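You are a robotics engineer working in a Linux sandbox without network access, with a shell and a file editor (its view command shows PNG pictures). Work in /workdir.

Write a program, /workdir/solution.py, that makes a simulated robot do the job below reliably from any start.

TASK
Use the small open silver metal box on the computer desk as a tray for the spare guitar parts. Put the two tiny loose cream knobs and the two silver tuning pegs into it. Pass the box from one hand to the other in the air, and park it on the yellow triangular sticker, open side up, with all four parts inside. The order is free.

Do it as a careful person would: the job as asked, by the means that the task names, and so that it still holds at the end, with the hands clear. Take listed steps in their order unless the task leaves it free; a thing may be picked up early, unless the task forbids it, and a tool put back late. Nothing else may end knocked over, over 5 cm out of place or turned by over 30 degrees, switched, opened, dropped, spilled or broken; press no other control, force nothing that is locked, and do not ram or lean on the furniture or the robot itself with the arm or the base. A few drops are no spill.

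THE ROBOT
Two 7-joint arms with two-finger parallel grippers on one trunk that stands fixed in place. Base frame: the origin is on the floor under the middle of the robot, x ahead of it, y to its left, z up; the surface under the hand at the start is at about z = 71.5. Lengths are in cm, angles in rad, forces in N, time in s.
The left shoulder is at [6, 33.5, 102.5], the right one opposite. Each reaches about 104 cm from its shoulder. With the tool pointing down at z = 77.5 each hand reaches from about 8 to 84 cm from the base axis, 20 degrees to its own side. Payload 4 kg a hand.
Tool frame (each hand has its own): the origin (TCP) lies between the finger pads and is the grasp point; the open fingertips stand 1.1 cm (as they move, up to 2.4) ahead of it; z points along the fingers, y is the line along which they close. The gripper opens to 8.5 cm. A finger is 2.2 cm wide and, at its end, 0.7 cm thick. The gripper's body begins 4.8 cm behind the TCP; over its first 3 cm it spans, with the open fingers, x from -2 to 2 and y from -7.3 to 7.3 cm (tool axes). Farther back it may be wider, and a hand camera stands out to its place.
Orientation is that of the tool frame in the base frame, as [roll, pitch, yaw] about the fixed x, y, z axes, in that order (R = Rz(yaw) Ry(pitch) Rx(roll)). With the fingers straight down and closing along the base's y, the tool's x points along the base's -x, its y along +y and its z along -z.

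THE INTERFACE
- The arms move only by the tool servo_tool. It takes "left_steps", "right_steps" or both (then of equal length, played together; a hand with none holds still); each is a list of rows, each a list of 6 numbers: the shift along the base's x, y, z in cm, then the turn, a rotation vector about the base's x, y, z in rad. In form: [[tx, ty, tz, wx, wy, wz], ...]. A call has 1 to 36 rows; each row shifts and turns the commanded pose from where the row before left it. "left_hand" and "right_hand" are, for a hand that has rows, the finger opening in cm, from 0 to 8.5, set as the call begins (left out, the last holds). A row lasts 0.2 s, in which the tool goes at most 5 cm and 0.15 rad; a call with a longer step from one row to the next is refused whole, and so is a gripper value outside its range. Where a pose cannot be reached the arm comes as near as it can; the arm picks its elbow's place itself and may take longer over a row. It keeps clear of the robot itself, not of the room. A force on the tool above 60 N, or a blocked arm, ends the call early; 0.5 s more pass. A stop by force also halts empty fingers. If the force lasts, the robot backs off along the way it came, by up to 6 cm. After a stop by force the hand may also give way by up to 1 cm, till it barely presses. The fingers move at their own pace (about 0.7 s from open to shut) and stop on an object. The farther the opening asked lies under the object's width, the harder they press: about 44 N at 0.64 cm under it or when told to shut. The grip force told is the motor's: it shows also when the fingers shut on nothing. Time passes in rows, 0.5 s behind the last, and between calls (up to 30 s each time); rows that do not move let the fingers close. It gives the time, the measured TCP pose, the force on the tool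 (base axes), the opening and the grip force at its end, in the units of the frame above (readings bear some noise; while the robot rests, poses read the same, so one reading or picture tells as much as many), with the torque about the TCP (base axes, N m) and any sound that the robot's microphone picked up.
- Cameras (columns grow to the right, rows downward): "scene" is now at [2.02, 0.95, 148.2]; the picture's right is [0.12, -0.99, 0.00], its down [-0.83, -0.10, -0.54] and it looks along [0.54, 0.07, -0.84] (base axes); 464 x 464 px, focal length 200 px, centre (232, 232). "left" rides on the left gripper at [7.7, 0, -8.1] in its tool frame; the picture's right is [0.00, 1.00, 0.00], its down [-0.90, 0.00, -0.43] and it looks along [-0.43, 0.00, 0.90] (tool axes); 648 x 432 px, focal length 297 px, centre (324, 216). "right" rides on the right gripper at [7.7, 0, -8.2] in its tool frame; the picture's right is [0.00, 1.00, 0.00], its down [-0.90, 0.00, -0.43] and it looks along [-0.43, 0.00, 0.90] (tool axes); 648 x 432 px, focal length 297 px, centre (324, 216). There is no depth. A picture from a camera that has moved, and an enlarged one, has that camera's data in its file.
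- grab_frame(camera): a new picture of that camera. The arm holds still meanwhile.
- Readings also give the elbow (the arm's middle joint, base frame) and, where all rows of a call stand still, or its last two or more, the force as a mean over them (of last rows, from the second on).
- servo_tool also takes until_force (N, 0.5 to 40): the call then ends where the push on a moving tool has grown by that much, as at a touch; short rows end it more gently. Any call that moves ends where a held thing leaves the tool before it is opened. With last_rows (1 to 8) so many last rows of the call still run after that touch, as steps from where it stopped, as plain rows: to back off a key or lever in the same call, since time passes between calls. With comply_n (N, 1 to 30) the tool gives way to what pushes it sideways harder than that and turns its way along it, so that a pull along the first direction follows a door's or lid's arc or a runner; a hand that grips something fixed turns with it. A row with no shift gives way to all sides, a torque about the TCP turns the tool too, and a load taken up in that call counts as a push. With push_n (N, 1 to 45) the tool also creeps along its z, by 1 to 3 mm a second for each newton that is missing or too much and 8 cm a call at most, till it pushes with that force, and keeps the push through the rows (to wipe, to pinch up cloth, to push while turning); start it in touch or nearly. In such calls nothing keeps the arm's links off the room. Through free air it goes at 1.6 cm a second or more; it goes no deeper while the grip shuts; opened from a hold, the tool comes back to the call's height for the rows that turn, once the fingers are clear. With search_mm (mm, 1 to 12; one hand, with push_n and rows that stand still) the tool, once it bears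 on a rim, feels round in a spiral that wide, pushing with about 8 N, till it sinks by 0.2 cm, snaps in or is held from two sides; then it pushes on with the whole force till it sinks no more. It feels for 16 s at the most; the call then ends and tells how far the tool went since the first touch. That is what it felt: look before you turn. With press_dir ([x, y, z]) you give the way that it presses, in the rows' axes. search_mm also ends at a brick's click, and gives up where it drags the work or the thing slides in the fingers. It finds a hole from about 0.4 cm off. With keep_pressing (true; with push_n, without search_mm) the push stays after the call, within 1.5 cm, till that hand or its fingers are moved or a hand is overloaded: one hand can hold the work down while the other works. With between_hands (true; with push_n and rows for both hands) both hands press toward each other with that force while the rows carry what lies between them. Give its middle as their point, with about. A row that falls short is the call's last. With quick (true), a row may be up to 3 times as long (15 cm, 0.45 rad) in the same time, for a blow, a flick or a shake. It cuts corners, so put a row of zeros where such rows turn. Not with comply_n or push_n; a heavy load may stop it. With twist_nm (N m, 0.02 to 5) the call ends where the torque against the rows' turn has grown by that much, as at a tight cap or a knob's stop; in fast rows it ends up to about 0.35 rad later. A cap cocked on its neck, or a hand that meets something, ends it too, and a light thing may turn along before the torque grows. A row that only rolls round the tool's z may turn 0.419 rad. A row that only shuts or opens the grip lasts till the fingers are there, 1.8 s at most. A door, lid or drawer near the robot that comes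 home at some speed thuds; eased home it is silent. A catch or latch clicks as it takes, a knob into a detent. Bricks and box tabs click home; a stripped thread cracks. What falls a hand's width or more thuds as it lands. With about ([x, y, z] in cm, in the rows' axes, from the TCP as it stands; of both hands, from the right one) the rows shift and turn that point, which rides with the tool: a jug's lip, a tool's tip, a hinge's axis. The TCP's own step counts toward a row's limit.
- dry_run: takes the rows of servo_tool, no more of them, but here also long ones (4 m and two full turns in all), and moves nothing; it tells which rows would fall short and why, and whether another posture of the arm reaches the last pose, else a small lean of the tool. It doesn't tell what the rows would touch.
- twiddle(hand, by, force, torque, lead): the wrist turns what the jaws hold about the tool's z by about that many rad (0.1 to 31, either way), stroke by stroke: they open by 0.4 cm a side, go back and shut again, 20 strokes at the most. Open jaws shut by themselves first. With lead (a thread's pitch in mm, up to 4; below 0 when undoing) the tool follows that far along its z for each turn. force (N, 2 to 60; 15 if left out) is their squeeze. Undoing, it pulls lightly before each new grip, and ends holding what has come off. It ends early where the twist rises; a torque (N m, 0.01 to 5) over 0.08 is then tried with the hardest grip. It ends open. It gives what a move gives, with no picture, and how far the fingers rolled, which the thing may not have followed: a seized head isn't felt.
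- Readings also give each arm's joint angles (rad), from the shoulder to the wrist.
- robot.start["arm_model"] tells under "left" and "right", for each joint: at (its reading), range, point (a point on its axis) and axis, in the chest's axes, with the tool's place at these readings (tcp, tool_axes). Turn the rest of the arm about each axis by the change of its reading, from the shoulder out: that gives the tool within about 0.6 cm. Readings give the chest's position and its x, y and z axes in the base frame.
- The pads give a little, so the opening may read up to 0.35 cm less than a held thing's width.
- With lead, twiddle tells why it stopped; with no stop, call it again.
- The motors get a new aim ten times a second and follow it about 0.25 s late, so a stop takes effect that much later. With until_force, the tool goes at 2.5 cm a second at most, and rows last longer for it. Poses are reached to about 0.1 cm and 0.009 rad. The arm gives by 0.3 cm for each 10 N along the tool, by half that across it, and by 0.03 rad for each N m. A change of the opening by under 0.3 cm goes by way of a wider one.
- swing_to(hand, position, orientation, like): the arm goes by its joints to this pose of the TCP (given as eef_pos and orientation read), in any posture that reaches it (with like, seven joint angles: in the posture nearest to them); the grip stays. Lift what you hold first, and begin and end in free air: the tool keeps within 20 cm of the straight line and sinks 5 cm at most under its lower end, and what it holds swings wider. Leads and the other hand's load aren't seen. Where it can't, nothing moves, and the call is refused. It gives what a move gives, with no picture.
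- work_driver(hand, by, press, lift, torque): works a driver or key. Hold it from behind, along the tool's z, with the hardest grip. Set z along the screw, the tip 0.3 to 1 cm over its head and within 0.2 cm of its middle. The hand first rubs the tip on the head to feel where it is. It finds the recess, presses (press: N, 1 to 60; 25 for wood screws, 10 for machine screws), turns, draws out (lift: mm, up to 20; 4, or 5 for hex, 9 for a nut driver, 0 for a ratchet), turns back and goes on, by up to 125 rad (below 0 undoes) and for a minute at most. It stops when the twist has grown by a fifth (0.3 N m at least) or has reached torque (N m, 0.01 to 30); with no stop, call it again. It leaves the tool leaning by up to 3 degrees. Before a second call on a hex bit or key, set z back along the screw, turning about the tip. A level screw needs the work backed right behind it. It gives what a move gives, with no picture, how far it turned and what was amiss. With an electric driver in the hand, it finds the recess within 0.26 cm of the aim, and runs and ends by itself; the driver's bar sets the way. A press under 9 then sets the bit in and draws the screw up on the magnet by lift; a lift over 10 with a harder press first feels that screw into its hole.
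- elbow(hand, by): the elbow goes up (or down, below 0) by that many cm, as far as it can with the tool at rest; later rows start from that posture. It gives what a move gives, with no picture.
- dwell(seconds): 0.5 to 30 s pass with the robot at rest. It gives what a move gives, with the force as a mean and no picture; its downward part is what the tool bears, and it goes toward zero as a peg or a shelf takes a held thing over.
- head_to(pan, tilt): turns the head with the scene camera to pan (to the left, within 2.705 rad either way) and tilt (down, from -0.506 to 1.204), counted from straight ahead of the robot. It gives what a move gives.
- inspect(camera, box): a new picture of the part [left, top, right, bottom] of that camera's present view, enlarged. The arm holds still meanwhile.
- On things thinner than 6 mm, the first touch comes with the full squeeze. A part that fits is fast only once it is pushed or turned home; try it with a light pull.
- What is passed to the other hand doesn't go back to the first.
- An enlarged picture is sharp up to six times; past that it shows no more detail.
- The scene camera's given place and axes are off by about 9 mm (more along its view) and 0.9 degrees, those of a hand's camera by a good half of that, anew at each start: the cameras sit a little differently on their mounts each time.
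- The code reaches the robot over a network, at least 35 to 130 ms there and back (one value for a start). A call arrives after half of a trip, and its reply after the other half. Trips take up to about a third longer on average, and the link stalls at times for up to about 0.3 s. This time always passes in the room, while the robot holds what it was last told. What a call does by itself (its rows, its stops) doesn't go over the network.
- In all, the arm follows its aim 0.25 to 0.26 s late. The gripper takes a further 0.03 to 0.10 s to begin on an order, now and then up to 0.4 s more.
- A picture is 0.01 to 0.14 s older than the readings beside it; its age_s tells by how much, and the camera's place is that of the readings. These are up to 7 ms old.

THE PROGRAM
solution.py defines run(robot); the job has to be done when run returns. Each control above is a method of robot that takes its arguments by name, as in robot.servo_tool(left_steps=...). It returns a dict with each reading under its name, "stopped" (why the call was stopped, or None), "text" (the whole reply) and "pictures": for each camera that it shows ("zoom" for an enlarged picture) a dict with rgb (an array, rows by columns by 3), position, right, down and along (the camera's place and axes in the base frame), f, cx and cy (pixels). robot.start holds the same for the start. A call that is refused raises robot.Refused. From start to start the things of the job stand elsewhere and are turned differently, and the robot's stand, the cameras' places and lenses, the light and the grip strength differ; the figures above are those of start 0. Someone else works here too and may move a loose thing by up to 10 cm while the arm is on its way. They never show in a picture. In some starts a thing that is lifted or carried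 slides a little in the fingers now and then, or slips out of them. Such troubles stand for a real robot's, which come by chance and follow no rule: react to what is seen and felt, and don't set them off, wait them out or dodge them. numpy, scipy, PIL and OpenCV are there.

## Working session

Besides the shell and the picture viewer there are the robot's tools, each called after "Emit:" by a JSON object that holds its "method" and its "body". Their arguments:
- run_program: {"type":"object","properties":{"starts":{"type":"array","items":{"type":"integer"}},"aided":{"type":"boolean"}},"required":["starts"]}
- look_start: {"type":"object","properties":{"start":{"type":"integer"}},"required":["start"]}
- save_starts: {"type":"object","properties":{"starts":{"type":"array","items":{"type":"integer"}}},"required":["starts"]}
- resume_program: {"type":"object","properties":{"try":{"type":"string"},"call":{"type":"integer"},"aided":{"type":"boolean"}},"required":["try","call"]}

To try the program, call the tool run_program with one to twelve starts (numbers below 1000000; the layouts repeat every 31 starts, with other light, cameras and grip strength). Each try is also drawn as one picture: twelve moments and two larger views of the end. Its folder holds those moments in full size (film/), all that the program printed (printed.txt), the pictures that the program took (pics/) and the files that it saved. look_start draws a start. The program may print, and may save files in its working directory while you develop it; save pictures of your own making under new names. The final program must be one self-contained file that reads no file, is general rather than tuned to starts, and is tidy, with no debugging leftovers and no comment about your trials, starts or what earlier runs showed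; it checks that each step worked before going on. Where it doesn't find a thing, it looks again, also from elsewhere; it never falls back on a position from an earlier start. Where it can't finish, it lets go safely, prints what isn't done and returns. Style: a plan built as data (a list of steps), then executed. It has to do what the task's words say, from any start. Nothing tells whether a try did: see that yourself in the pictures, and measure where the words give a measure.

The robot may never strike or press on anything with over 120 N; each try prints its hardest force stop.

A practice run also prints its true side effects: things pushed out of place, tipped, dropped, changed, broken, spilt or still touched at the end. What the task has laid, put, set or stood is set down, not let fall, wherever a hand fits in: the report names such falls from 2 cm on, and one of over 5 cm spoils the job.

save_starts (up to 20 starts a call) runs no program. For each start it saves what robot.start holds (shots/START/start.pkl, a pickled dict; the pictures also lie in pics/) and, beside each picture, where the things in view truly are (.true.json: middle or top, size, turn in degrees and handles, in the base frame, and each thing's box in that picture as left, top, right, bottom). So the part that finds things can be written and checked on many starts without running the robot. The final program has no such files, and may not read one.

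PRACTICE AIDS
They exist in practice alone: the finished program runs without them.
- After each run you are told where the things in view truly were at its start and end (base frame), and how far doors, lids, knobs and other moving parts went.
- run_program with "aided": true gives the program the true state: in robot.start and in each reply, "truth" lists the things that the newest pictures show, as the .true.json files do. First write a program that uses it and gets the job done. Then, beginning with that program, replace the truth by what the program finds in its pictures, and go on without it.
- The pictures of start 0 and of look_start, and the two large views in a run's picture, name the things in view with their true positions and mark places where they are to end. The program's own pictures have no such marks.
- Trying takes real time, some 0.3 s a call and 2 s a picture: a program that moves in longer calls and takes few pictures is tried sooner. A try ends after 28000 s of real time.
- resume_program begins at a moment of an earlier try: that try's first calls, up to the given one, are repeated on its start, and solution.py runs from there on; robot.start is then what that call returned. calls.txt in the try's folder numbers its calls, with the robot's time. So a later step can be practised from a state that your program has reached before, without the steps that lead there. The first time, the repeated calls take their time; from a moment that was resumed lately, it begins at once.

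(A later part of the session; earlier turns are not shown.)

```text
truly, at the end (base frame, cm): spare guitar knob middle [70.8, 38.0, 72.9], turned 5.0 degrees; open pedal shell middle [68.3, 35.2, 73.4], turned 138.0 degrees; spare guitar knob middle [69.2, 36.3, 72.9], turned 3.0 degrees; spare tuning peg middle [66.2, 33.0, 73.5], turned 159.0 degrees; spare tuning peg middle [67.8, 34.5, 73.5], turned 149.0 degrees; triangle sticker middle [67.3, 35.5, 71.5], turned 90.0 degrees; mug middle [78.0, 60.0, 80.7], turned -90.0 degrees; string packet middle [67.0, 69.0, 76.3], turned -73.0 degrees; control key middle [80.9, 25.8, 73.6], slid to -0.0 (shut 0.0, open 0.3); function key middle [81.0, 23.6, 73.6], slid to -0.0 (shut 0.0, open 0.3); shift key middle [82.8, 25.0, 73.7], slid to -0.0 (shut 0.0, open 0.3); alt key middle [81.1, 21.3, 73.6], slid to -0.0 (shut 0.0, open 0.3); caps lock key middle [84.6, 25.5, 73.8], slid to -0.0 (shut 0.0, open 0.3); letter z key middle [82.9, 22.1, 73.7], slid to -0.0 (shut 0.0, open 0.3); tab key middle [86.4, 25.8, 74.0], slid to -0.0 (shut 0.0, open 0.3); letter a key middle [84.7, 23.0, 73.8], slid to -0.0 (shut 0.0, open 0.3)
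truly, parts that move: microphone boom turns from 0 (shut) to 40 (open) degrees: -0 at the start, -0 to -0 on the way, -0 at the end; clamp screw turns from -200 (shut) to 1440 (open) degrees: -200 at the start, -200 to -200 on the way, -200 at the end; control key slides from 0 (shut) to 3 (open) mm: -0 at the start, -0 to -0 on the way, -0 at the end; function key slides from 0 (shut) to 3 (open) mm: -0 at the start, -0 to -0 on the way, -0 at the end; alt key slides from 0 (shut) to 3 (open) mm: -0 at the start, -0 to -0 on the way, -0 at the end; shift key slides from 0 (shut) to 3 (open) mm: -0 at the start, -0 to -0 on the way, -0 at the end; letter z key slides from 0 (shut) to 3 (open) mm: -0 at the start, -0 to -0 on the way, -0 at the end; letter x key slides from 0 (shut) to 3 (open) mm: -0 at the start, -0 to -0 on the way, -0 at the end
the box stands on the sticker with all four parts in it
cpu 163 sim 588.6

start 129: the program ran to its end; ended at 477 s after 196 calls; force stops 0; side effects: none; picture: runs/023_start129/film.png
truly, at the start (base frame, cm): spare guitar knob middle [70.3, -34.4, 82.3], turned -90.0 degrees; open pedal shell middle [42.6, 0.0, 73.3], turned 2.0 degrees; spare guitar knob middle [69.8, -36.1, 82.3], turned -90.0 degrees; spare tuning peg middle [52.1, 20.0, 73.0], turned 180.0 degrees; spare tuning peg middle [46.7, -12.9, 73.0], turned 26.0 degrees; triangle sticker middle [55.1, 33.2, 71.5], turned -90.0 degrees; wireless microphone middle [48.2, -0.4, 91.1], turned -90.0 degrees; microphone boom middle [49.1, -23.3, 95.0], turned to -0.0 degrees (shut 0.0, open 40.0); space key middle [61.4, 14.5, 73.5], slid to -0.0 (shut 0.0, open 0.3); second alt key middle [61.6, 7.7, 73.5], slid to -0.0 (shut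 0.0, open 0.3); system key middle [61.7, 5.4, 73.5], slid to -0.0 (shut 0.0, open 0.3); letter m key middle [63.3, 11.1, 73.7], slid to -0.0 (shut 0.0, open 0.3); letter n key middle [63.2, 13.0, 73.7], slid to -0.0 (shut 0.0, open 0.3); comma key middle [63.4, 9.3, 73.7], slid to -0.0 (shut 0.0, open 0.3); letter b key middle [63.2, 14.8, 73.7], slid to -0.0 (shut 0.0, open 0.3); period key middle [63.4, 7.5, 73.7], slid to -0.0 (shut 0.0, open 0.3)
truly, at the end (base frame, cm): spare guitar knob middle [56.2, 36.2, 72.9], turned 35.0 degrees; open pedal shell middle [53.8, 32.9, 73.4], turned 144.0 degrees; spare guitar knob middle [54.7, 34.3, 72.9], turned 6.0 degrees; spare tuning peg middle [51.8, 30.0, 73.5], turned -50.0 degrees; spare tuning peg middle [53.5, 32.1, 73.5], turned 131.0 degrees; triangle sticker middle [55.1, 33.2, 71.5], turned -90.0 degrees; control key middle [60.9, 25.9, 73.6], slid to -0.0 (shut 0.0, open 0.3); mug middle [58.0, 60.0, 80.7], turned -90.0 degrees; function key middle [61.0, 23.6, 73.6], slid to -0.0 (shut 0.0, open 0.3); shift key middle [62.8, 25.0, 73.7], slid to -0.0 (shut 0.0, open 0.3); caps lock key middle [64.6, 25.5, 73.8], slid to -0.0 (shut 0.0, open 0.3); alt key middle [61.1, 21.3, 73.6], slid to -0.0 (shut 0.0, open 0.3); letter z key middle [62.9, 22.1, 73.7], slid to -0.0 (shut 0.0, open 0.3); tab key middle [66.4, 25.8, 74.0], slid to -0.0 (shut 0.0, open 0.3); letter a key middle [64.7, 23.0, 73.8], slid to -0.0 (shut 0.0, open 0.3); letter x key middle [62.9, 20.2, 73.7], slid to -0.0 (shut 0.0, open 0.3)
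truly, parts that move: microphone boom turns from 0 (shut) to 40 (open) degrees: -0 at the start, -0 to -0 on the way, -0 at the end; space key slides from 0 (shut) to 3 (open) mm: -0 at the start, -0 to -0 on the way, -0 at the end; second alt key slides from 0 (shut) to 3 (open) mm: -0 at the start, -0 to -0 on the way, -0 at the end; system key slides from 0 (shut) to 3 (open) mm: -0 at the start, -0 to -0 on the way, -0 at the end; letter m key slides from 0 (shut) to 3 (open) mm: -0 at the start, -0 to -0 on the way, -0 at the end; letter n key slides from 0 (shut) to 3 (open) mm: -0 at the start, -0 to -0 on the way, -0 at the end; comma key slides from 0 (shut) to 3 (open) mm: -0 at the start, -0 to -0 on the way, -0 at the end; letter b key slides from 0 (shut) to 3 (open) mm: -0 at the start, -0 to -0 on the way, -0 at the end
the box stands on the sticker with all four parts in it
cpu 158 sim 477.0

start 130: the program ran to its end; ended at 518 s after 205 calls; force stops 0; side effects: none; picture: runs/023_start130/film.png
truly, at the start (base frame, cm): open pedal shell middle [41.4, 3.3, 73.3], turned 150.0 degrees; spare tuning peg middle [41.9, 26.7, 73.0], turned -107.0 degrees; spare tuning peg middle [44.0, -14.1, 73.0], turned 125.0 degrees; triangle sticker middle [50.1, 33.2, 71.5], turned -90.0 degrees; wireless microphone middle [43.2, -0.4, 91.1], turned -90.0 degrees; alt key middle [56.1, 21.3, 73.6], slid to -0.0 (shut 0.0, open 0.3); function key middle [56.0, 23.6, 73.6], slid to -0.0 (shut 0.0, open 0.3); letter z key middle [57.9, 22.1, 73.7], slid to -0.0 (shut 0.0, open 0.3); letter x key middle [57.9, 20.3, 73.7], slid to -0.0 (shut 0.0, open 0.3); control key middle [55.9, 25.9, 73.6], slid to -0.0 (shut 0.0, open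 0.3); letter c key middle [58.0, 18.4, 73.7], slid to -0.0 (shut 0.0, open 0.3); shift key middle [57.8, 25.0, 73.7], slid to -0.0 (shut 0.0, open 0.3); letter v key middle [58.1, 16.6, 73.7], slid to -0.0 (shut 0.0, open 0.3); letter s key middle [59.7, 21.2, 73.8], slid to -0.0 (shut 0.0, open 0.3); letter a key middle [59.7, 23.0, 73.8], slid to -0.0 (shut 0.0, open 0.3); letter d key middle [59.8, 19.4, 73.8], slid to -0.0 (shut 0.0, open 0.3)
truly, at the end (base frame, cm): spare guitar knob middle [51.4, 35.7, 72.9], turned 27.0 degrees; open pedal shell middle [48.6, 33.1, 73.4], turned -42.0 degrees; spare guitar knob middle [49.5, 34.0, 72.9], turned -1.0 degrees; spare tuning peg middle [46.6, 30.6, 73.5], turned 163.0 degrees; spare tuning peg middle [48.0, 33.0, 73.5], turned 145.0 degrees; triangle sticker middle [50.1, 33.2, 71.5], turned -90.0 degrees; control key middle [55.9, 25.9, 73.6], slid to -0.0 (shut 0.0, open 0.3); mug middle [53.0, 60.0, 80.7], turned -90.0 degrees; function key middle [56.0, 23.6, 73.6], slid to -0.0 (shut 0.0, open 0.3); shift key middle [57.8, 25.0, 73.7], slid to -0.0 (shut 0.0, open 0.3); caps lock key middle [59.6, 25.5, 73.8], slid to -0.0 (shut 0.0, open 0.3); alt key middle [56.1, 21.3, 73.6], slid to -0.0 (shut 0.0, open 0.3); letter z key middle [57.9, 22.1, 73.7], slid to -0.0 (shut 0.0, open 0.3); tab key middle [61.4, 25.8, 74.0], slid to -0.0 (shut 0.0, open 0.3); letter a key middle [59.7, 23.0, 73.8], slid to -0.0 (shut 0.0, open 0.3); letter x key middle [57.9, 20.3, 73.7], slid to -0.0 (shut 0.0, open 0.3)
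truly, parts that move: alt key slides from 0 (shut) to 3 (open) mm: -0 at the start, -0 to -0 on the way, -0 at the end; function key slides from 0 (shut) to 3 (open) mm: -0 at the start, -0 to -0 on the way, -0 at the end; letter z key slides from 0 (shut) to 3 (open) mm: -0 at the start, -0 to -0 on the way, -0 at the end; letter x key slides from 0 (shut) to 3 (open) mm: -0 at the start, -0 to -0 on the way, -0 at the end; control key slides from 0 (shut) to 3 (open) mm: -0 at the start, -0 to -0 on the way, -0 at the end; letter c key slides from 0 (shut) to 3 (open) mm: -0 at the start, -0 to -0 on the way, -0 at the end; shift key slides from 0 (shut) to 3 (open) mm: -0 at the start, -0 to -0 on the way, -0 at the end; letter v key slides from 0 (shut) to 3 (open) mm: -0 at the start, -0 to -0 on the way, -0 at the end
trouble in 'pass the box from the right hand to the left': the box slipped out of the right hand
the box stands on the sticker with all four parts in it
cpu 159 sim 516.8

start 131: the program ran to its end; ended at 463 s after 194 calls; force stops 0; side effects: none; picture: runs/023_start131/film.png
truly, at the start (base frame, cm): open pedal shell middle [46.3, 1.9, 73.3], turned 98.0 degrees; spare tuning peg middle [44.3, 18.7, 73.0], turned 14.0 degrees; spare tuning peg middle [45.2, -6.8, 73.0], turned 153.0 degrees; triangle sticker middle [55.1, 33.2, 71.5], turned -90.0 degrees; wireless microphone middle [48.2, -0.4, 91.1], turned -90.0 degrees; soda can middle [67.2, -50.5, 85.1], turned -95.0 degrees; alt key middle [61.1, 21.3, 73.6], slid to -0.0 (shut 0.0, open 0.3); space key middle [61.4, 14.5, 73.5], slid to -0.0 (shut 0.0, open 0.3); function key middle [61.0, 23.6, 73.6], slid to -0.0 (shut 0.0, open 0.3); microphone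 stand middle [48.0, -39.7, 88.7], turned -90.0 degrees; control key middle [60.9, 25.9, 73.6], slid to -0.0 (shut 0.0, open 0.3); letter c key middle [63.0, 18.4, 73.7], slid to -0.0 (shut 0.0, open 0.3); letter x key middle [62.9, 20.2, 73.7], slid to -0.0 (shut 0.0, open 0.3); letter v key middle [63.1, 16.6, 73.7], slid to -0.0 (shut 0.0, open 0.3); letter z key middle [62.9, 22.1, 73.7], slid to -0.0 (shut 0.0, open 0.3); letter b key middle [63.2, 14.8, 73.7], slid to -0.0 (shut 0.0, open 0.3)
truly, at the end (base frame, cm): spare guitar knob middle [56.3, 36.6, 72.9], turned 36.0 degrees; open pedal shell middle [53.9, 33.3, 73.4], turned 144.0 degrees; spare guitar knob middle [54.6, 34.7, 72.9], turned 6.0 degrees; spare tuning peg middle [52.3, 30.8, 73.5], turned 159.0 degrees; spare tuning peg middle [53.4, 32.6, 73.5], turned -29.0 degrees; triangle sticker middle [55.1, 33.2, 71.5], turned -90.0 degrees; mug middle [58.0, 60.0, 80.7], turned -90.0 degrees; control key middle [60.9, 25.9, 73.6], slid to -0.0 (shut 0.0, open 0.3); function key middle [61.0, 23.6, 73.6], slid to -0.0 (shut 0.0, open 0.3); shift key middle [62.8, 25.0, 73.7], slid to -0.0 (shut 0.0, open 0.3); caps lock key middle [64.6, 25.5, 73.8], slid to -0.0 (shut 0.0, open 0.3); alt key middle [61.1, 21.3, 73.6], slid to -0.0 (shut 0.0, open 0.3); letter z key middle [62.9, 22.1, 73.7], slid to -0.0 (shut 0.0, open 0.3); tab key middle [66.4, 25.8, 74.0], slid to -0.0 (shut 0.0, open 0.3); letter a key middle [64.7, 23.0, 73.8], slid to -0.0 (shut 0.0, open 0.3); letter x key middle [62.9, 20.2, 73.7], slid to -0.0 (shut 0.0, open 0.3)
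truly, parts that move: alt key slides from 0 (shut) to 3 (open) mm: -0 at the start, -0 to -0 on the way, -0 at the end; space key slides from 0 (shut) to 3 (open) mm: -0 at the start, -0 to -0 on the way, -0 at the end; function key slides from 0 (shut) to 3 (open) mm: -0 at the start, -0 to -0 on the way, -0 at the end; control key slides from 0 (shut) to 3 (open) mm: -0 at the start, -0 to -0 on the way, -0 at the end; letter c key slides from 0 (shut) to 3 (open) mm: -0 at the start, -0 to -0 on the way, -0 at the end; letter x key slides from 0 (shut) to 3 (open) mm: -0 at the start, -0 to -0 on the way, -0 at the end; letter v key slides from 0 (shut) to 3 (open) mm: -0 at the start, -0 to -0 on the way, -0 at the end; letter z key slides from 0 (shut) to 3 (open) mm: -0 at the start, -0 to -0 on the way, -0 at the end
the box stands on the sticker with all four parts in it
cpu 134 sim 463.1

start 132: the program ran to its end; ended at 498 s after 206 calls; force stops 0; side effects: none; picture: runs/023_start132/film.png
truly, at the start (base frame, cm): spare guitar knob middle [65.3, -29.4, 82.3], turned -90.0 degrees; open pedal shell middle [40.2, 3.6, 73.3], turned 8.0 degrees; spare guitar knob middle [64.8, -31.1, 82.3], turned -90.0 degrees; spare tuning peg middle [42.9, 17.6, 73.0], turned -88.0 degrees; spare tuning peg middle [44.9, -13.3, 73.0], turned 38.0 degrees; triangle sticker middle [50.1, 38.2, 71.5], turned -90.0 degrees; microphone boom middle [44.1, -18.3, 95.0], turned to -0.0 degrees (shut 0.0, open 40.0); wireless microphone middle [43.2, 4.6, 91.1], turned -90.0 degrees; square monitor screen middle [71.4, -27.3, 100.8], turned to -0.1 degrees (shut -2.0, open 15.0); microphone stand middle [43.0, -34.7, 88.7], turned -90.0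 degrees; guitar pick middle [58.5, -34.8, 80.1], turned -20.0 degrees; guitar pick middle [59.7, -18.0, 80.1], turned 10.0 degrees; pen cap middle [63.7, -26.8, 80.4], turned -36.0 degrees; headphones middle [75.2, -22.2, 108.7], turned -126.0 degrees; guitar pick middle [62.1, -15.1, 80.1], turned -70.0 degrees; soda can middle [62.2, -45.5, 85.1], turned -95.0 degrees
truly, at the end (base frame, cm): spare guitar knob middle [50.7, 40.9, 72.9], turned 39.0 degrees; open pedal shell middle [48.7, 37.8, 73.4], turned 149.0 degrees; spare guitar knob middle [49.4, 39.0, 72.9], turned 10.0 degrees; spare tuning peg middle [46.9, 34.9, 73.5], turned -40.0 degrees; spare tuning peg middle [48.6, 37.4, 73.5], turned 156.0 degrees; triangle sticker middle [50.1, 38.2, 71.5], turned -90.0 degrees; control key middle [55.9, 30.9, 73.6], slid to -0.0 (shut 0.0, open 0.3); mug middle [53.0, 65.0, 80.7], turned -90.0 degrees; function key middle [56.0, 28.6, 73.6], slid to -0.0 (shut 0.0, open 0.3); shift key middle [57.8, 30.0, 73.7], slid to -0.0 (shut 0.0, open 0.3); caps lock key middle [59.6, 30.5, 73.8], slid to -0.0 (shut 0.0, open 0.3); alt key middle [56.1, 26.3, 73.6], slid to -0.0 (shut 0.0, open 0.3); letter z key middle [57.9, 27.1, 73.7], slid to -0.0 (shut 0.0, open 0.3); tab key middle [61.4, 30.8, 74.0], slid to -0.0 (shut 0.0, open 0.3); letter a key middle [59.7, 28.0, 73.8], slid to -0.0 (shut 0.0, open 0.3); letter x key middle [57.9, 25.2, 73.7], slid to -0.0 (shut 0.0, open 0.3)
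truly, parts that move: microphone boom turns from 0 (shut) to 40 (open) degrees: -0 at the start, -0 to -0 on the way, -0 at the end; square monitor screen turns from -2 (shut) to 15 (open) degrees: -0.1 at the start, -0.1 to -0.1 on the way, -0.1 at the end; square monitor power button slides from 0 (shut) to 2 (open) mm: -0 at the start, -0 to -0 on the way, -0 at the end; space key slides from 0 (shut) to 3 (open) mm: -0 at the start, -0 to -0 on the way, -0 at the end; second alt key slides from 0 (shut) to 3 (open) mm: -0 at the start, -0 to -0 on the way, -0 at the end; letter n key slides from 0 (shut) to 3 (open) mm: -0 at the start, -0 to -0 on the way, -0 at the end; letter m key slides from 0 (shut) to 3 (open) mm: -0 at the start, -0 to -0 on the way, -0 at the end; letter b key slides from 0 (shut) to 3 (open) mm: -0 at the start, -0 to -0 on the way, -0 at the end
the box stands on the sticker with all four parts in it
cpu 150 sim 491.1

start 133: the program ran to its end; ended at 467 s after 198 calls; force stops 0; side effects: none; picture: runs/023_start133/film.png
truly, at the start (base frame, cm): spare guitar knob middle [65.3, -29.4, 82.3], turned -90.0 degrees; open pedal shell middle [43.7, 20.3, 73.3], turned 41.0 degrees; spare guitar knob middle [64.8, -31.0, 82.3], turned -90.0 degrees; spare tuning peg middle [39.6, 9.6, 73.0], turned -136.0 degrees; spare tuning peg middle [42.8, -4.2, 73.0], turned -113.0 degrees; triangle sticker middle [40.4, 37.9, 71.5], turned -104.0 degrees; microphone boom middle [44.1, -18.3, 95.0], turned to -0.0 degrees (shut 0.0, open 40.0); wireless microphone middle [43.2, 4.6, 91.1], turned -90.0 degrees; alt key middle [56.1, 26.3, 73.6], slid to -0.0 (shut 0.0, open 0.3); function key middle [56.0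, 28.6, 73.6], slid to -0.0 (shut 0.0, open 0.3); letter x key middle [57.9, 25.3, 73.7], slid to -0.0 (shut 0.0, open 0.3); letter z key middle [57.9, 27.1, 73.7], slid to -0.0 (shut 0.0, open 0.3); letter c key middle [58.0, 23.4, 73.7], slid to -0.0 (shut 0.0, open 0.3); control key middle [55.9, 30.9, 73.6], slid to -0.0 (shut 0.0, open 0.3); space key middle [56.3, 19.5, 73.5], slid to -0.0 (shut 0.0, open 0.3); letter v key middle [58.1, 21.6, 73.7], slid to -0.0 (shut 0.0, open 0.3)
truly, at the end (base frame, cm): spare guitar knob middle [40.9, 41.5, 72.9], turned 44.0 degrees; open pedal shell middle [39.3, 38.0, 73.4], turned -25.0 degrees; spare guitar knob middle [39.7, 39.3, 72.9], turned 17.0 degrees; spare tuning peg middle [38.2, 35.2, 73.5], turned 154.0 degrees; spare tuning peg middle [38.4, 37.4, 73.5], turned -24.0 degrees; triangle sticker middle [40.4, 37.9, 71.5], turned -104.0 degrees; mug middle [53.0, 65.0, 80.7], turned -90.0 degrees; control key middle [55.9, 30.9, 73.6], slid to -0.0 (shut 0.0, open 0.3); function key middle [56.0, 28.6, 73.6], slid to -0.0 (shut 0.0, open 0.3); string packet middle [42.0, 74.0, 76.3], turned -73.0 degrees; shift key middle [57.8, 30.0, 73.7], slid to -0.0 (shut 0.0, open 0.3); alt key middle [56.1, 26.3, 73.6], slid to -0.0 (shut 0.0, open 0.3); microphone boom middle [44.1, -18.3, 95.0], turned to -0.0 degrees (shut 0.0, open 40.0); caps lock key middle [59.6, 30.5, 73.8], slid to -0.0 (shut 0.0, open 0.3); letter z key middle [57.9, 27.1, 73.7], slid to -0.0 (shut 0.0, open 0.3); letter a key middle [59.7, 28.0, 73.8], slid to -0.0 (shut 0.0, open 0.3)
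truly, parts that move: microphone boom turns from 0 (shut) to 40 (open) degrees: -0 at the start, -0 to -0 on the way, -0 at the end; alt key slides from 0 (shut) to 3 (open) mm: -0 at the start, -0 to -0 on the way, -0 at the end; function key slides from 0 (shut) to 3 (open) mm: -0 at the start, -0 to -0 on the way, -0 at the end; letter x key slides from 0 (shut) to 3 (open) mm: -0 at the start, -0 to -0 on the way, -0 at the end; letter z key slides from 0 (shut) to 3 (open) mm: -0 at the start, -0 to -0 on the way, -0 at the end; letter c key slides from 0 (shut) to 3 (open) mm: -0 at the start, -0 to -0 on the way, -0 at the end; control key slides from 0 (shut) to 3 (open) mm: -0 at the start, -0 to -0 on the way, -0 at the end; space key slides from 0 (shut) to 3 (open) mm: -0 at the start, -0 to -0 on the way, -0 at the end
the box stands on the sticker with all four parts in it
cpu 144 sim 466.5

start 134: the program ran to its end; ended at 434 s after 189 calls; force stops 0; side effects: none; picture: runs/023_start134/film.png
truly, at the start (base frame, cm): spare guitar knob middle [60.3, -34.4, 82.3], turned -90.0 degrees; open pedal shell middle [38.6, 11.5, 73.3], turned -29.0 degrees; spare guitar knob middle [59.8, -36.1, 82.3], turned -90.0 degrees; spare tuning peg middle [33.8, 26.2, 73.0], turned 121.0 degrees; spare tuning peg middle [42.0, 0.4, 73.0], turned -142.0 degrees; triangle sticker middle [45.1, 33.2, 71.5], turned -90.0 degrees; microphone boom middle [39.1, -23.3, 95.0], turned to -0.0 degrees (shut 0.0, open 40.0); headphones middle [70.2, -27.2, 108.7], turned -126.0 degrees; square monitor screen middle [66.4, -32.3, 100.8], turned to -0.1 degrees (shut -2.0, open 15.0); wireless microphone middle [38.2, -0.4, 91.1], turned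 -90.0 degrees; guitar pick middle [57.1, -20.1, 80.1], turned -70.0 degrees; guitar pick middle [54.7, -23.0, 80.1], turned 10.0 degrees; ballpoint pen middle [61.5, -28.0, 80.4], turned -36.0 degrees; pen cap middle [58.7, -31.8, 80.4], turned -36.0 degrees; function key middle [51.0, 23.6, 73.6], slid to -0.0 (shut 0.0, open 0.3); alt key middle [51.1, 21.3, 73.6], slid to -0.0 (shut 0.0, open 0.3)
truly, at the end (base frame, cm): spare guitar knob middle [46.7, 36.3, 72.9], turned 29.0 degrees; open pedal shell middle [44.0, 33.3, 73.4], turned -39.0 degrees; spare guitar knob middle [45.0, 34.4, 72.9], turned 3.0 degrees; spare tuning peg middle [42.2, 31.1, 73.5], turned 143.0 degrees; spare tuning peg middle [43.7, 32.6, 73.5], turned -44.0 degrees; triangle sticker middle [45.1, 33.2, 71.5], turned -90.0 degrees; mug middle [48.0, 60.0, 80.7], turned -90.0 degrees; control key middle [50.9, 25.9, 73.6], slid to -0.0 (shut 0.0, open 0.3); function key middle [51.0, 23.6, 73.6], slid to -0.0 (shut 0.0, open 0.3); shift key middle [52.8, 25.0, 73.7], slid to -0.0 (shut 0.0, open 0.3); caps lock key middle [54.6, 25.5, 73.8], slid to -0.0 (shut 0.0, open 0.3); alt key middle [51.1, 21.3, 73.6], slid to -0.0 (shut 0.0, open 0.3); letter z key middle [52.9, 22.1, 73.7], slid to -0.0 (shut 0.0, open 0.3); microphone boom middle [39.1, -23.3, 95.0], turned to -0.0 degrees (shut 0.0, open 40.0); tab key middle [56.4, 25.8, 74.0], slid to -0.0 (shut 0.0, open 0.3); letter a key middle [54.7, 23.0, 73.8], slid to -0.0 (shut 0.0, open 0.3)
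truly, parts that move: microphone boom turns from 0 (shut) to 40 (open) degrees: -0 at the start, -0 to -0 on the way, -0 at the end; square monitor screen turns from -2 (shut) to 15 (open) degrees: -0.1 at the start, -0.1 to -0.1 on the way, -0.1 at the end; function key slides from 0 (shut) to 3 (open) mm: -0 at the start, -0 to -0 on the way, -0 at the end; alt key slides from 0 (shut) to 3 (open) mm: -0 at the start, -0 to -0 on the way, -0 at the end; keypad enter key slides from 0 (shut) to 3 (open) mm: -0 at the start, -0 to -0 on the way, -0 at the end; keypad plus key slides from 0 (shut) to 3 (open) mm: -0 at the start, -0 to -0 on the way, -0 at the end; lamp neck turns from -5 (shut) to 12 (open) degrees: 0 at the start, 0 to 0 on the way, 0 at the end; wide monitor screen turns from -2 (shut) to 15 (open) degrees: -0.1 at the start, -0.1 to -0.1 on the way, -0.1 at the end
the box stands on the sticker with all four parts in it
cpu 174 sim 423.9

start 135: the program ran to its end; ended at 2147 s after 869 calls; force stops 0; side effects: none; picture: runs/023_start135/film.png
truly, at the start (base frame, cm): spare guitar knob middle [65.3, -34.4, 82.3], turned -90.0 degrees; open pedal shell middle [42.6, 9.5, 73.3], turned 104.0 degrees; spare guitar knob middle [64.8, -36.1, 82.3], turned -90.0 degrees; spare tuning peg middle [47.8, 22.4, 73.0], turned 17.0 degrees; spare tuning peg middle [40.0, -1.2, 73.0], turned -24.0 degrees; triangle sticker middle [43.8, 34.8, 71.5], turned -88.0 degrees; wireless microphone middle [43.2, -0.4, 91.1], turned -90.0 degrees; alt key middle [56.1, 21.3, 73.6], slid to -0.0 (shut 0.0, open 0.3); soda can middle [62.2, -50.5, 85.1], turned -95.0 degrees; letter c key middle [58.0, 18.4, 73.7], slid to -0.0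 (shut 0.0, open 0.3); letter x key middle [57.9, 20.2, 73.7], slid to -0.0 (shut 0.0, open 0.3); space key middle [56.4, 14.5, 73.5], slid to -0.0 (shut 0.0, open 0.3); letter v key middle [58.1, 16.6, 73.7], slid to -0.0 (shut 0.0, open 0.3); function key middle [56.0, 23.6, 73.6], slid to -0.0 (shut 0.0, open 0.3); letter z key middle [57.9, 22.1, 73.7], slid to -0.0 (shut 0.0, open 0.3); letter b key middle [58.2, 14.8, 73.7], slid to -0.0 (shut 0.0, open 0.3)
truly, at the end (base frame, cm): open pedal shell middle [42.5, 34.6, 73.4], turned 151.0 degrees; spare guitar knob middle [44.3, 38.0, 72.9], turned 14.0 degrees; spare tuning peg middle [41.1, 31.8, 73.5], turned 161.0 degrees; spare tuning peg middle [42.4, 34.3, 73.5], turned 151.0 degrees; triangle sticker middle [43.8, 34.8, 71.5], turned -88.0 degrees; mug middle [53.0, 60.0, 80.7], turned -90.0 degrees; control key middle [55.9, 26.6, 73.6], slid to -0.0 (shut 0.0, open 0.3); string packet middle [42.0, 69.0, 76.3], turned -73.0 degrees; microphone boom middle [44.1, -23.3, 95.0], turned to -0.0 degrees (shut 0.0, open 40.0); function key middle [56.0, 24.4, 73.6], slid to -0.0 (shut 0.0, open 0.3); shift key middle [57.7, 25.8, 73.7], slid to -0.0 (shut 0.0, open 0.3); alt key middle [56.0, 22.1, 73.6], slid to -0.0 (shut 0.0, open 0.3); caps lock key middle [59.5, 26.3, 73.8], slid to -0.0 (shut 0.0, open 0.3); letter z key middle [57.8, 22.8, 73.7], slid to -0.0 (shut 0.0, open 0.3); letter a key middle [59.6, 23.8, 73.8], slid to -0.0 (shut 0.0, open 0.3); tab key middle [61.3, 26.6, 74.0], slid to -0.0 (shut 0.0, open 0.3)
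truly, parts that move: alt key slides from 0 (shut) to 3 (open) mm: -0 at the start, -0 to -0 on the way, -0 at the end; letter c key slides from 0 (shut) to 3 (open) mm: -0 at the start, -0 to -0 on the way, -0 at the end; letter x key slides from 0 (shut) to 3 (open) mm: -0 at the start, -0 to -0 on the way, -0 at the end; space key slides from 0 (shut) to 3 (open) mm: -0 at the start, -0 to -0 on the way, -0 at the end; letter v key slides from 0 (shut) to 3 (open) mm: -0 at the start, -0 to -0 on the way, -0 at the end; function key slides from 0 (shut) to 3 (open) mm: -0 at the start, -0 to -0 on the way, -0 at the end; letter z key slides from 0 (shut) to 3 (open) mm: -0 at the start, -0 to -0 on the way, -0 at the end; letter b key slides from 0 (shut) to 3 (open) mm: -0 at the start, -0 to -0 on the way, -0 at the end
trouble in 'put the first knob into the box': the knob slipped out of the right hand
trouble in 'put the first knob into the box': the left hand shut to 0.38 cm at the knob
trouble in 'put the second knob into the box': the knob does not stay in place
trouble in 'put the second knob into the box': the left hand shut to 0.39 cm at the knob
trouble in 'put the second knob into the box': the knob does not stay in place
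trouble in 'put the second knob into the box': the knob does not stay in place
trouble in 'put the second knob into the box': the left hand shut to 0.35 cm at the knob
trouble in 'put the second knob into the box': the left hand shut to 0.45 cm at the knob
trouble in 'put the second knob into the box': the left hand shut to 0.40 cm at the knob
trouble in 'put the second knob into the box': the knob does not stay in place
not done: put the second knob into the box
cpu 503 sim 2145.0

start 136: the program ran to its end; ended at 1329 s after 594 calls; force stops 0; side effects: amp knob on the floor; picture: runs/023_start136/film.png
truly, at the start (base frame, cm): spare guitar knob middle [70.3, -34.4, 82.3], turned -90.0 degrees; open pedal shell middle [44.3, 7.0, 73.3], turned 164.0 degrees; spare guitar knob middle [69.8, -36.1, 82.3], turned -90.0 degrees; spare tuning peg middle [51.4, 21.7, 73.0], turned -65.0 degrees; spare tuning peg middle [45.7, -12.4, 73.0], turned 37.0 degrees; triangle sticker middle [44.4, 34.5, 71.5], turned 84.0 degrees; microphone boom middle [49.1, -23.3, 95.0], turned to -0.0 degrees (shut 0.0, open 40.0); wireless microphone middle [48.2, -0.4, 91.1], turned -90.0 degrees; guitar pick middle [64.7, -23.0, 80.1], turned 10.0 degrees; guitar pick middle [67.1, -20.1, 80.1], turned -70.0 degrees; square monitor screen middle [76.4, -32.3, 100.8], turned to -0.1 degrees (shut -2.0, open 15.0); microphone stand middle [48.0, -39.7, 88.7], turned -90.0 degrees; pen cap middle [68.7, -31.8, 80.4], turned -36.0 degrees; square monitor power button middle [66.4, -43.4, 87.1], slid to -0.0 (shut 0.0, open 0.2); guitar pick middle [63.5, -39.8, 80.1], turned -20.0 degrees; headphones middle [80.2, -27.2, 108.7], turned -126.0 degrees
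truly, at the end (base frame, cm): open pedal shell middle [45.3, 35.3, 73.4], turned 149.0 degrees; spare guitar knob middle [47.1, 38.6, 72.9], turned 9.0 degrees; spare tuning peg middle [43.8, 32.3, 72.8], turned 151.0 degrees; spare tuning peg middle [45.4, 35.2, 73.5], turned -11.0 degrees; triangle sticker middle [44.4, 34.5, 71.5], turned 84.0 degrees; mug middle [58.0, 60.0, 80.7], turned -90.0 degrees; string packet middle [47.0, 69.0, 76.3], turned -73.0 degrees; control key middle [60.9, 25.9, 73.6], slid to -0.0 (shut 0.0, open 0.3); function key middle [61.0, 23.6, 73.6], slid to -0.0 (shut 0.0, open 0.3); shift key middle [62.8, 25.0, 73.7], slid to -0.0 (shut 0.0, open 0.3); microphone boom middle [49.1, -23.3, 95.0], turned to -0.0 degrees (shut 0.0, open 40.0); alt key middle [61.1, 21.3, 73.6], slid to -0.0 (shut 0.0, open 0.3); caps lock key middle [64.6, 25.5, 73.8], slid to -0.0 (shut 0.0, open 0.3); letter z key middle [62.9, 22.1, 73.7], slid to -0.0 (shut 0.0, open 0.3); letter a key middle [64.7, 23.0, 73.8], slid to -0.0 (shut 0.0, open 0.3); tab key middle [66.4, 25.8, 74.0], slid to -0.0 (shut 0.0, open 0.3)
truly, parts that move: microphone boom turns from 0 (shut) to 40 (open) degrees: -0 at the start, -0 to -0 on the way, -0 at the end; square monitor screen turns from -2 (shut) to 15 (open) degrees: -0.1 at the start, -0.1 to -0.1 on the way, -0.1 at the end; square monitor power button slides from 0 (shut) to 2 (open) mm: -0 at the start, -0 to -0 on the way, -0 at the end; alt key slides from 0 (shut) to 3 (open) mm: -0 at the start, -0 to -0 on the way, -0 at the end; control key slides from 0 (shut) to 3 (open) mm: -0 at the start, -0 to -0 on the way, -0 at the end; function key slides from 0 (shut) to 3 (open) mm: -0 at the start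, -0 to -0 on the way, -0 at the end; shift key slides from 0 (shut) to 3 (open) mm: -0 at the start, -0 to -0 on the way, -0 at the end; letter z key slides from 0 (shut) to 3 (open) mm: -0 at the start, -0 to -0 on the way, -0 at the end
trouble in 'put the first knob into the box': the knob slipped out of the right hand
trouble in 'find what has slipped out of a hand': the knob was not found
trouble in 'put the second knob into the box': the knob was not found
trouble in 'put the second knob into the box': the knob was not found
trouble in 'put the second knob into the box': the knob was not found
trouble in 'put the first peg into the box': the peg slipped out of the left hand
not done: put the second knob into the box
cpu 350 sim 1321.3
```

```bash
cd /workdir; python3 /tmp/sl.py | grep ^023; for s in 125 136 127; do echo == $s; grep -m1 "knob slipped" -B20 runs/023_start$s/trace.txt | cut -c1-130; done
```

```text
023_start125 knob swing from [ 27.3 -55.6  14.1] to [ 26.9 -51.6  13.6] dt1.1 az-57 t29 thud ->  hand': the knob was not found
023_start125 peg servo from [ 14.8 -51.    4.6] to [ 14.8 -50.8   9.1] dt2.3 az180 t20  -> [ 14.5 -51.    0. ] d=[ 0.5 -0.2]
023_start125 peg swing from [  7.8 -25.1   8.1] to [  7.8 -23.1   7.7] dt2.3 az-65 t10  -> [  9.3 -23.1   0.9] d=[1.3 0.3]
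023_start127 knob swing from [ 11.3 -32.1   6. ] to [ 10.5 -26.6   6. ] dt4.3 az-58 t13  -> [  8.1 -29.    0. ] d=[-2.7 -2. ]
023_start127 knob swing from [  9.4 -22.6   6.2] to [  9.3 -17.5   6.3] dt1.2 az37 t22  -> [  5.2 -25.7   0.8] d=[-4.8 -8.7]
023_start130 box swing from [  9.8 -30.8   5.5] to [  8.6 -25.6   7.1] dt4.4 az-36 t18  -> [ 10.6 -32.4   0. ] d=[ 1.4 -6.4]
023_start135 knob swing from [ 21.4 -53.3  12.6] to [ 19.9 -48.3  11.1] dt1.1 az-95 t16  -> [ 23.2 -42.1   3.2] d=[3.3 6.8]
023_start136 knob swing from [  7.8 -21.6   6.6] to [  6.5 -16.9   6.8] dt1.3 az-5 t17 thud ->  hand': the knob was not found
023_start136 peg swing from [ 11.1 -17.4   8.8] to [  9.2 -12.   10.3] dt1.7 az-26 t4  -> [  9.4 -10.1   0.9] d=[0.1 2. ]
== 125
    #62 t163.7 servo l [ 1.64 -9.24  3.39] az61 t21 w6.6 F0.6  STOP ose now lies on the row's line, as far along as the tool got
    #63 t165.7 servo l [ 1.53 -9.25  3.39] az62 t21 w8.51 F0.9  
    #64 t167.5 servo l [  0.11 -11.81  10.77] az61 t21 w8.51 F0.2  
  check #65 [1.11, 1.12] box True [ 3.68 -5.32  0.1 ]  0s
    #66 t179.5 swing l [-13.93   6.95  40.44] az-150 t0 w8.51 F1.1  
    #67 t181.1 servo r [-13.89 -87.1   42.49] az99 t0 w2.96 F0.9  
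    #68 t186.5 swing r [ 21.62 -76.16  29.51] az-83 t52 w2.96 F1.1  
    #69 t188.1 swing r [ 27.87 -67.32  18.15] az-70 t48 w2.96 F0.7  
  check #70 [1.04, 1.18] knob True [ 30.46 -74.37   9.9 ]  0s
    #71 t190.6 servo r [ 28.86 -70.21  15.56] az-70 t48 w2.96 F1.7  
    #72 t192.8 servo r [ 29.88 -72.91  12.83] az-70 t48 w2.96 F0.7  
    #73 t194.0 servo r [ 29.89 -72.79  12.85] az-70 t48 w1.01 F1.5  
    #74 t195.0 servo r [ 30.   -72.98  13.95] az-70 t48 w1.01 F1.9  
    #75 t196.6 servo r [ 29.26 -70.96  16.35] az-70 t48 w1.01 F0.4  
    #76 t215.7 swing r [ 27.31 -71.31  17.8 ] az-77 t47 w1.01 F1.2  
    #77 t216.8 swing r [ 27.71 -63.62  15.67] az-70 t39 w1.01 F0.8  
    #78 t218.0 swing r [ 27.34 -55.61  14.09] az-61 t32 w1.01 F0.6  
    #79 t219.1 swing r [ 26.89 -51.62  13.62] az-57 t29 w0.0 F3.9  STOP ng left the tool; the commanded pose is now the measured o
    #80 t220.7 dwell r [ 27.02 -52.19  13.61] az-57 t29 w0.0 F0.9 ['thud'] 
    #81 t221.8 servo r [ 27.02 -52.19  13.61] az-57 t29 w0.99 F0.7  
trouble in 'put the first knob into the box': the knob slipped out of the right hand
== 136
    #72 t200.6 swing r [ 21.6  -76.03  29.51] az-83 t52 w3.01 F1.3  
    #73 t202.2 swing r [ 27.76 -67.28  18.24] az-70 t48 w3.01 F0.3  
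  check #74 [1.03, 1.04] knob True [ 30.31 -74.32   9.9 ]  1s
    #75 t205.2 servo r [ 28.73 -70.08  15.5 ] az-70 t48 w3.01 F1.4  
    #76 t207.4 servo r [ 29.83 -72.92  12.86] az-70 t48 w3.01 F0.4  
    #77 t208.8 servo r [ 29.82 -72.91  12.88] az-70 t48 w1.02 F1.0  
    #78 t209.8 servo r [ 29.77 -72.87  13.89] az-70 t48 w1.02 F0.6  
    #79 t211.2 servo r [ 29.14 -71.02  16.38] az-70 t48 w1.02 F1.3  
    #80 t228.3 swing r [ 25.74 -65.74  14.7 ] az-74 t39 w1.02 F0.9  
    #81 t231.1 swing r [ 23.19 -61.79  14.92] az-87 t35 w1.02 F0.9  
    #82 t232.6 swing r [ 25.96 -66.16  17.22] az-85 t51 w1.02 F1.0  
    #83 t234.4 swing r [ 25.66 -58.98  14.59] az-79 t43 w1.02 F0.4  
    #84 t235.5 swing r [ 24.56 -51.34  12.46] az-74 t36 w1.02 F0.4  
    #85 t237.2 swing r [ 23.2  -47.95  11.32] az-74 t32 w1.02 F1.6  
    #86 t238.3 swing r [ 18.95 -40.55   8.12] az-76 t23 w1.02 F0.7  
    #87 t239.5 swing r [ 13.   -32.9    6.56] az-83 t16 w1.02 F1.0  
    #88 t240.6 swing r [  6.19 -25.83   5.8 ] az-106 t9 w1.02 F0.9  
    #89 t242.2 swing r [  7.8  -21.58   6.57] az-32 t14 w1.02 F1.2  
    #90 t243.5 swing r [  6.49 -16.85   6.78] az-5 t17 w0.0 F0.2  
    #91 t244.7 servo r [  6.49 -16.87   6.91] az-5 t17 w1.02 F0.5 ['thud'] 
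trouble in 'put the first knob into the box': the knob slipped out of the right hand
== 127
    #69 t196.5 swing r [ 11.34 -85.15  40.68] az-96 t46 w3.03 F1.0  
    #70 t199.5 swing r [ 26.57 -67.98  19.08] az-73 t48 w3.03 F0.7  
    #71 t200.5 swing r [ 28.04 -67.42  18.27] az-70 t48 w3.03 F0.8  
  check #72 [1.06, 1.19] knob True [ 30.54 -74.39   9.9 ]  0s
    #73 t203.3 servo r [ 28.96 -70.07  15.45] az-70 t48 w3.03 F1.2  
    #74 t205.7 servo r [ 30.01 -72.97  12.87] az-70 t48 w3.03 F0.7  
    #75 t207.2 servo r [ 30.02 -72.96  12.88] az-70 t48 w1.01 F1.0  
    #76 t208.2 servo r [ 30.03 -72.97  13.92] az-70 t48 w1.01 F1.4  
    #77 t209.8 servo r [ 28.75 -69.69  15.4 ] az-70 t48 w1.01 F0.5  
    #78 t229.2 swing r [ 25.61 -63.74  14.69] az-85 t42 w1.01 F1.8  
    #79 t231.3 swing r [ 23.26 -63.19  17.2 ] az-105 t45 w1.01 F0.9  
    #80 t232.4 swing r [ 21.   -58.88  14.39] az-112 t40 w1.01 F1.5  
    #81 t233.5 swing r [ 18.61 -54.45  12.2 ] az-119 t36 w1.01 F0.9  
    #82 t234.6 swing r [ 17.2  -48.63   9.42] az-129 t30 w1.01 F1.3  
    #83 t235.6 swing r [ 17.12 -44.35   7.73] az-136 t25 w1.01 F0.7  
    #84 t236.7 swing r [ 14.38 -38.15   6.57] az-148 t22 w1.01 F0.8  
    #85 t237.7 swing r [ 11.26 -32.14   5.98] az-163 t20 w1.01 F1.0  
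    #86 t242.0 swing r [ 10.54 -26.62   6.05] az-58 t13 w0.0 F0.5  STOP ng left the tool; the commanded pose is now the measured o
    #87 t243.6 dwell r [ 10.54 -26.63   6.06] az-58 t13 w0.0 F1.1  
    #88 t244.8 servo r [ 10.54 -26.63   6.06] az-58 t13 w1.0 F1.2  
trouble in 'put the first knob into the box': the knob slipped out of the right hand
```

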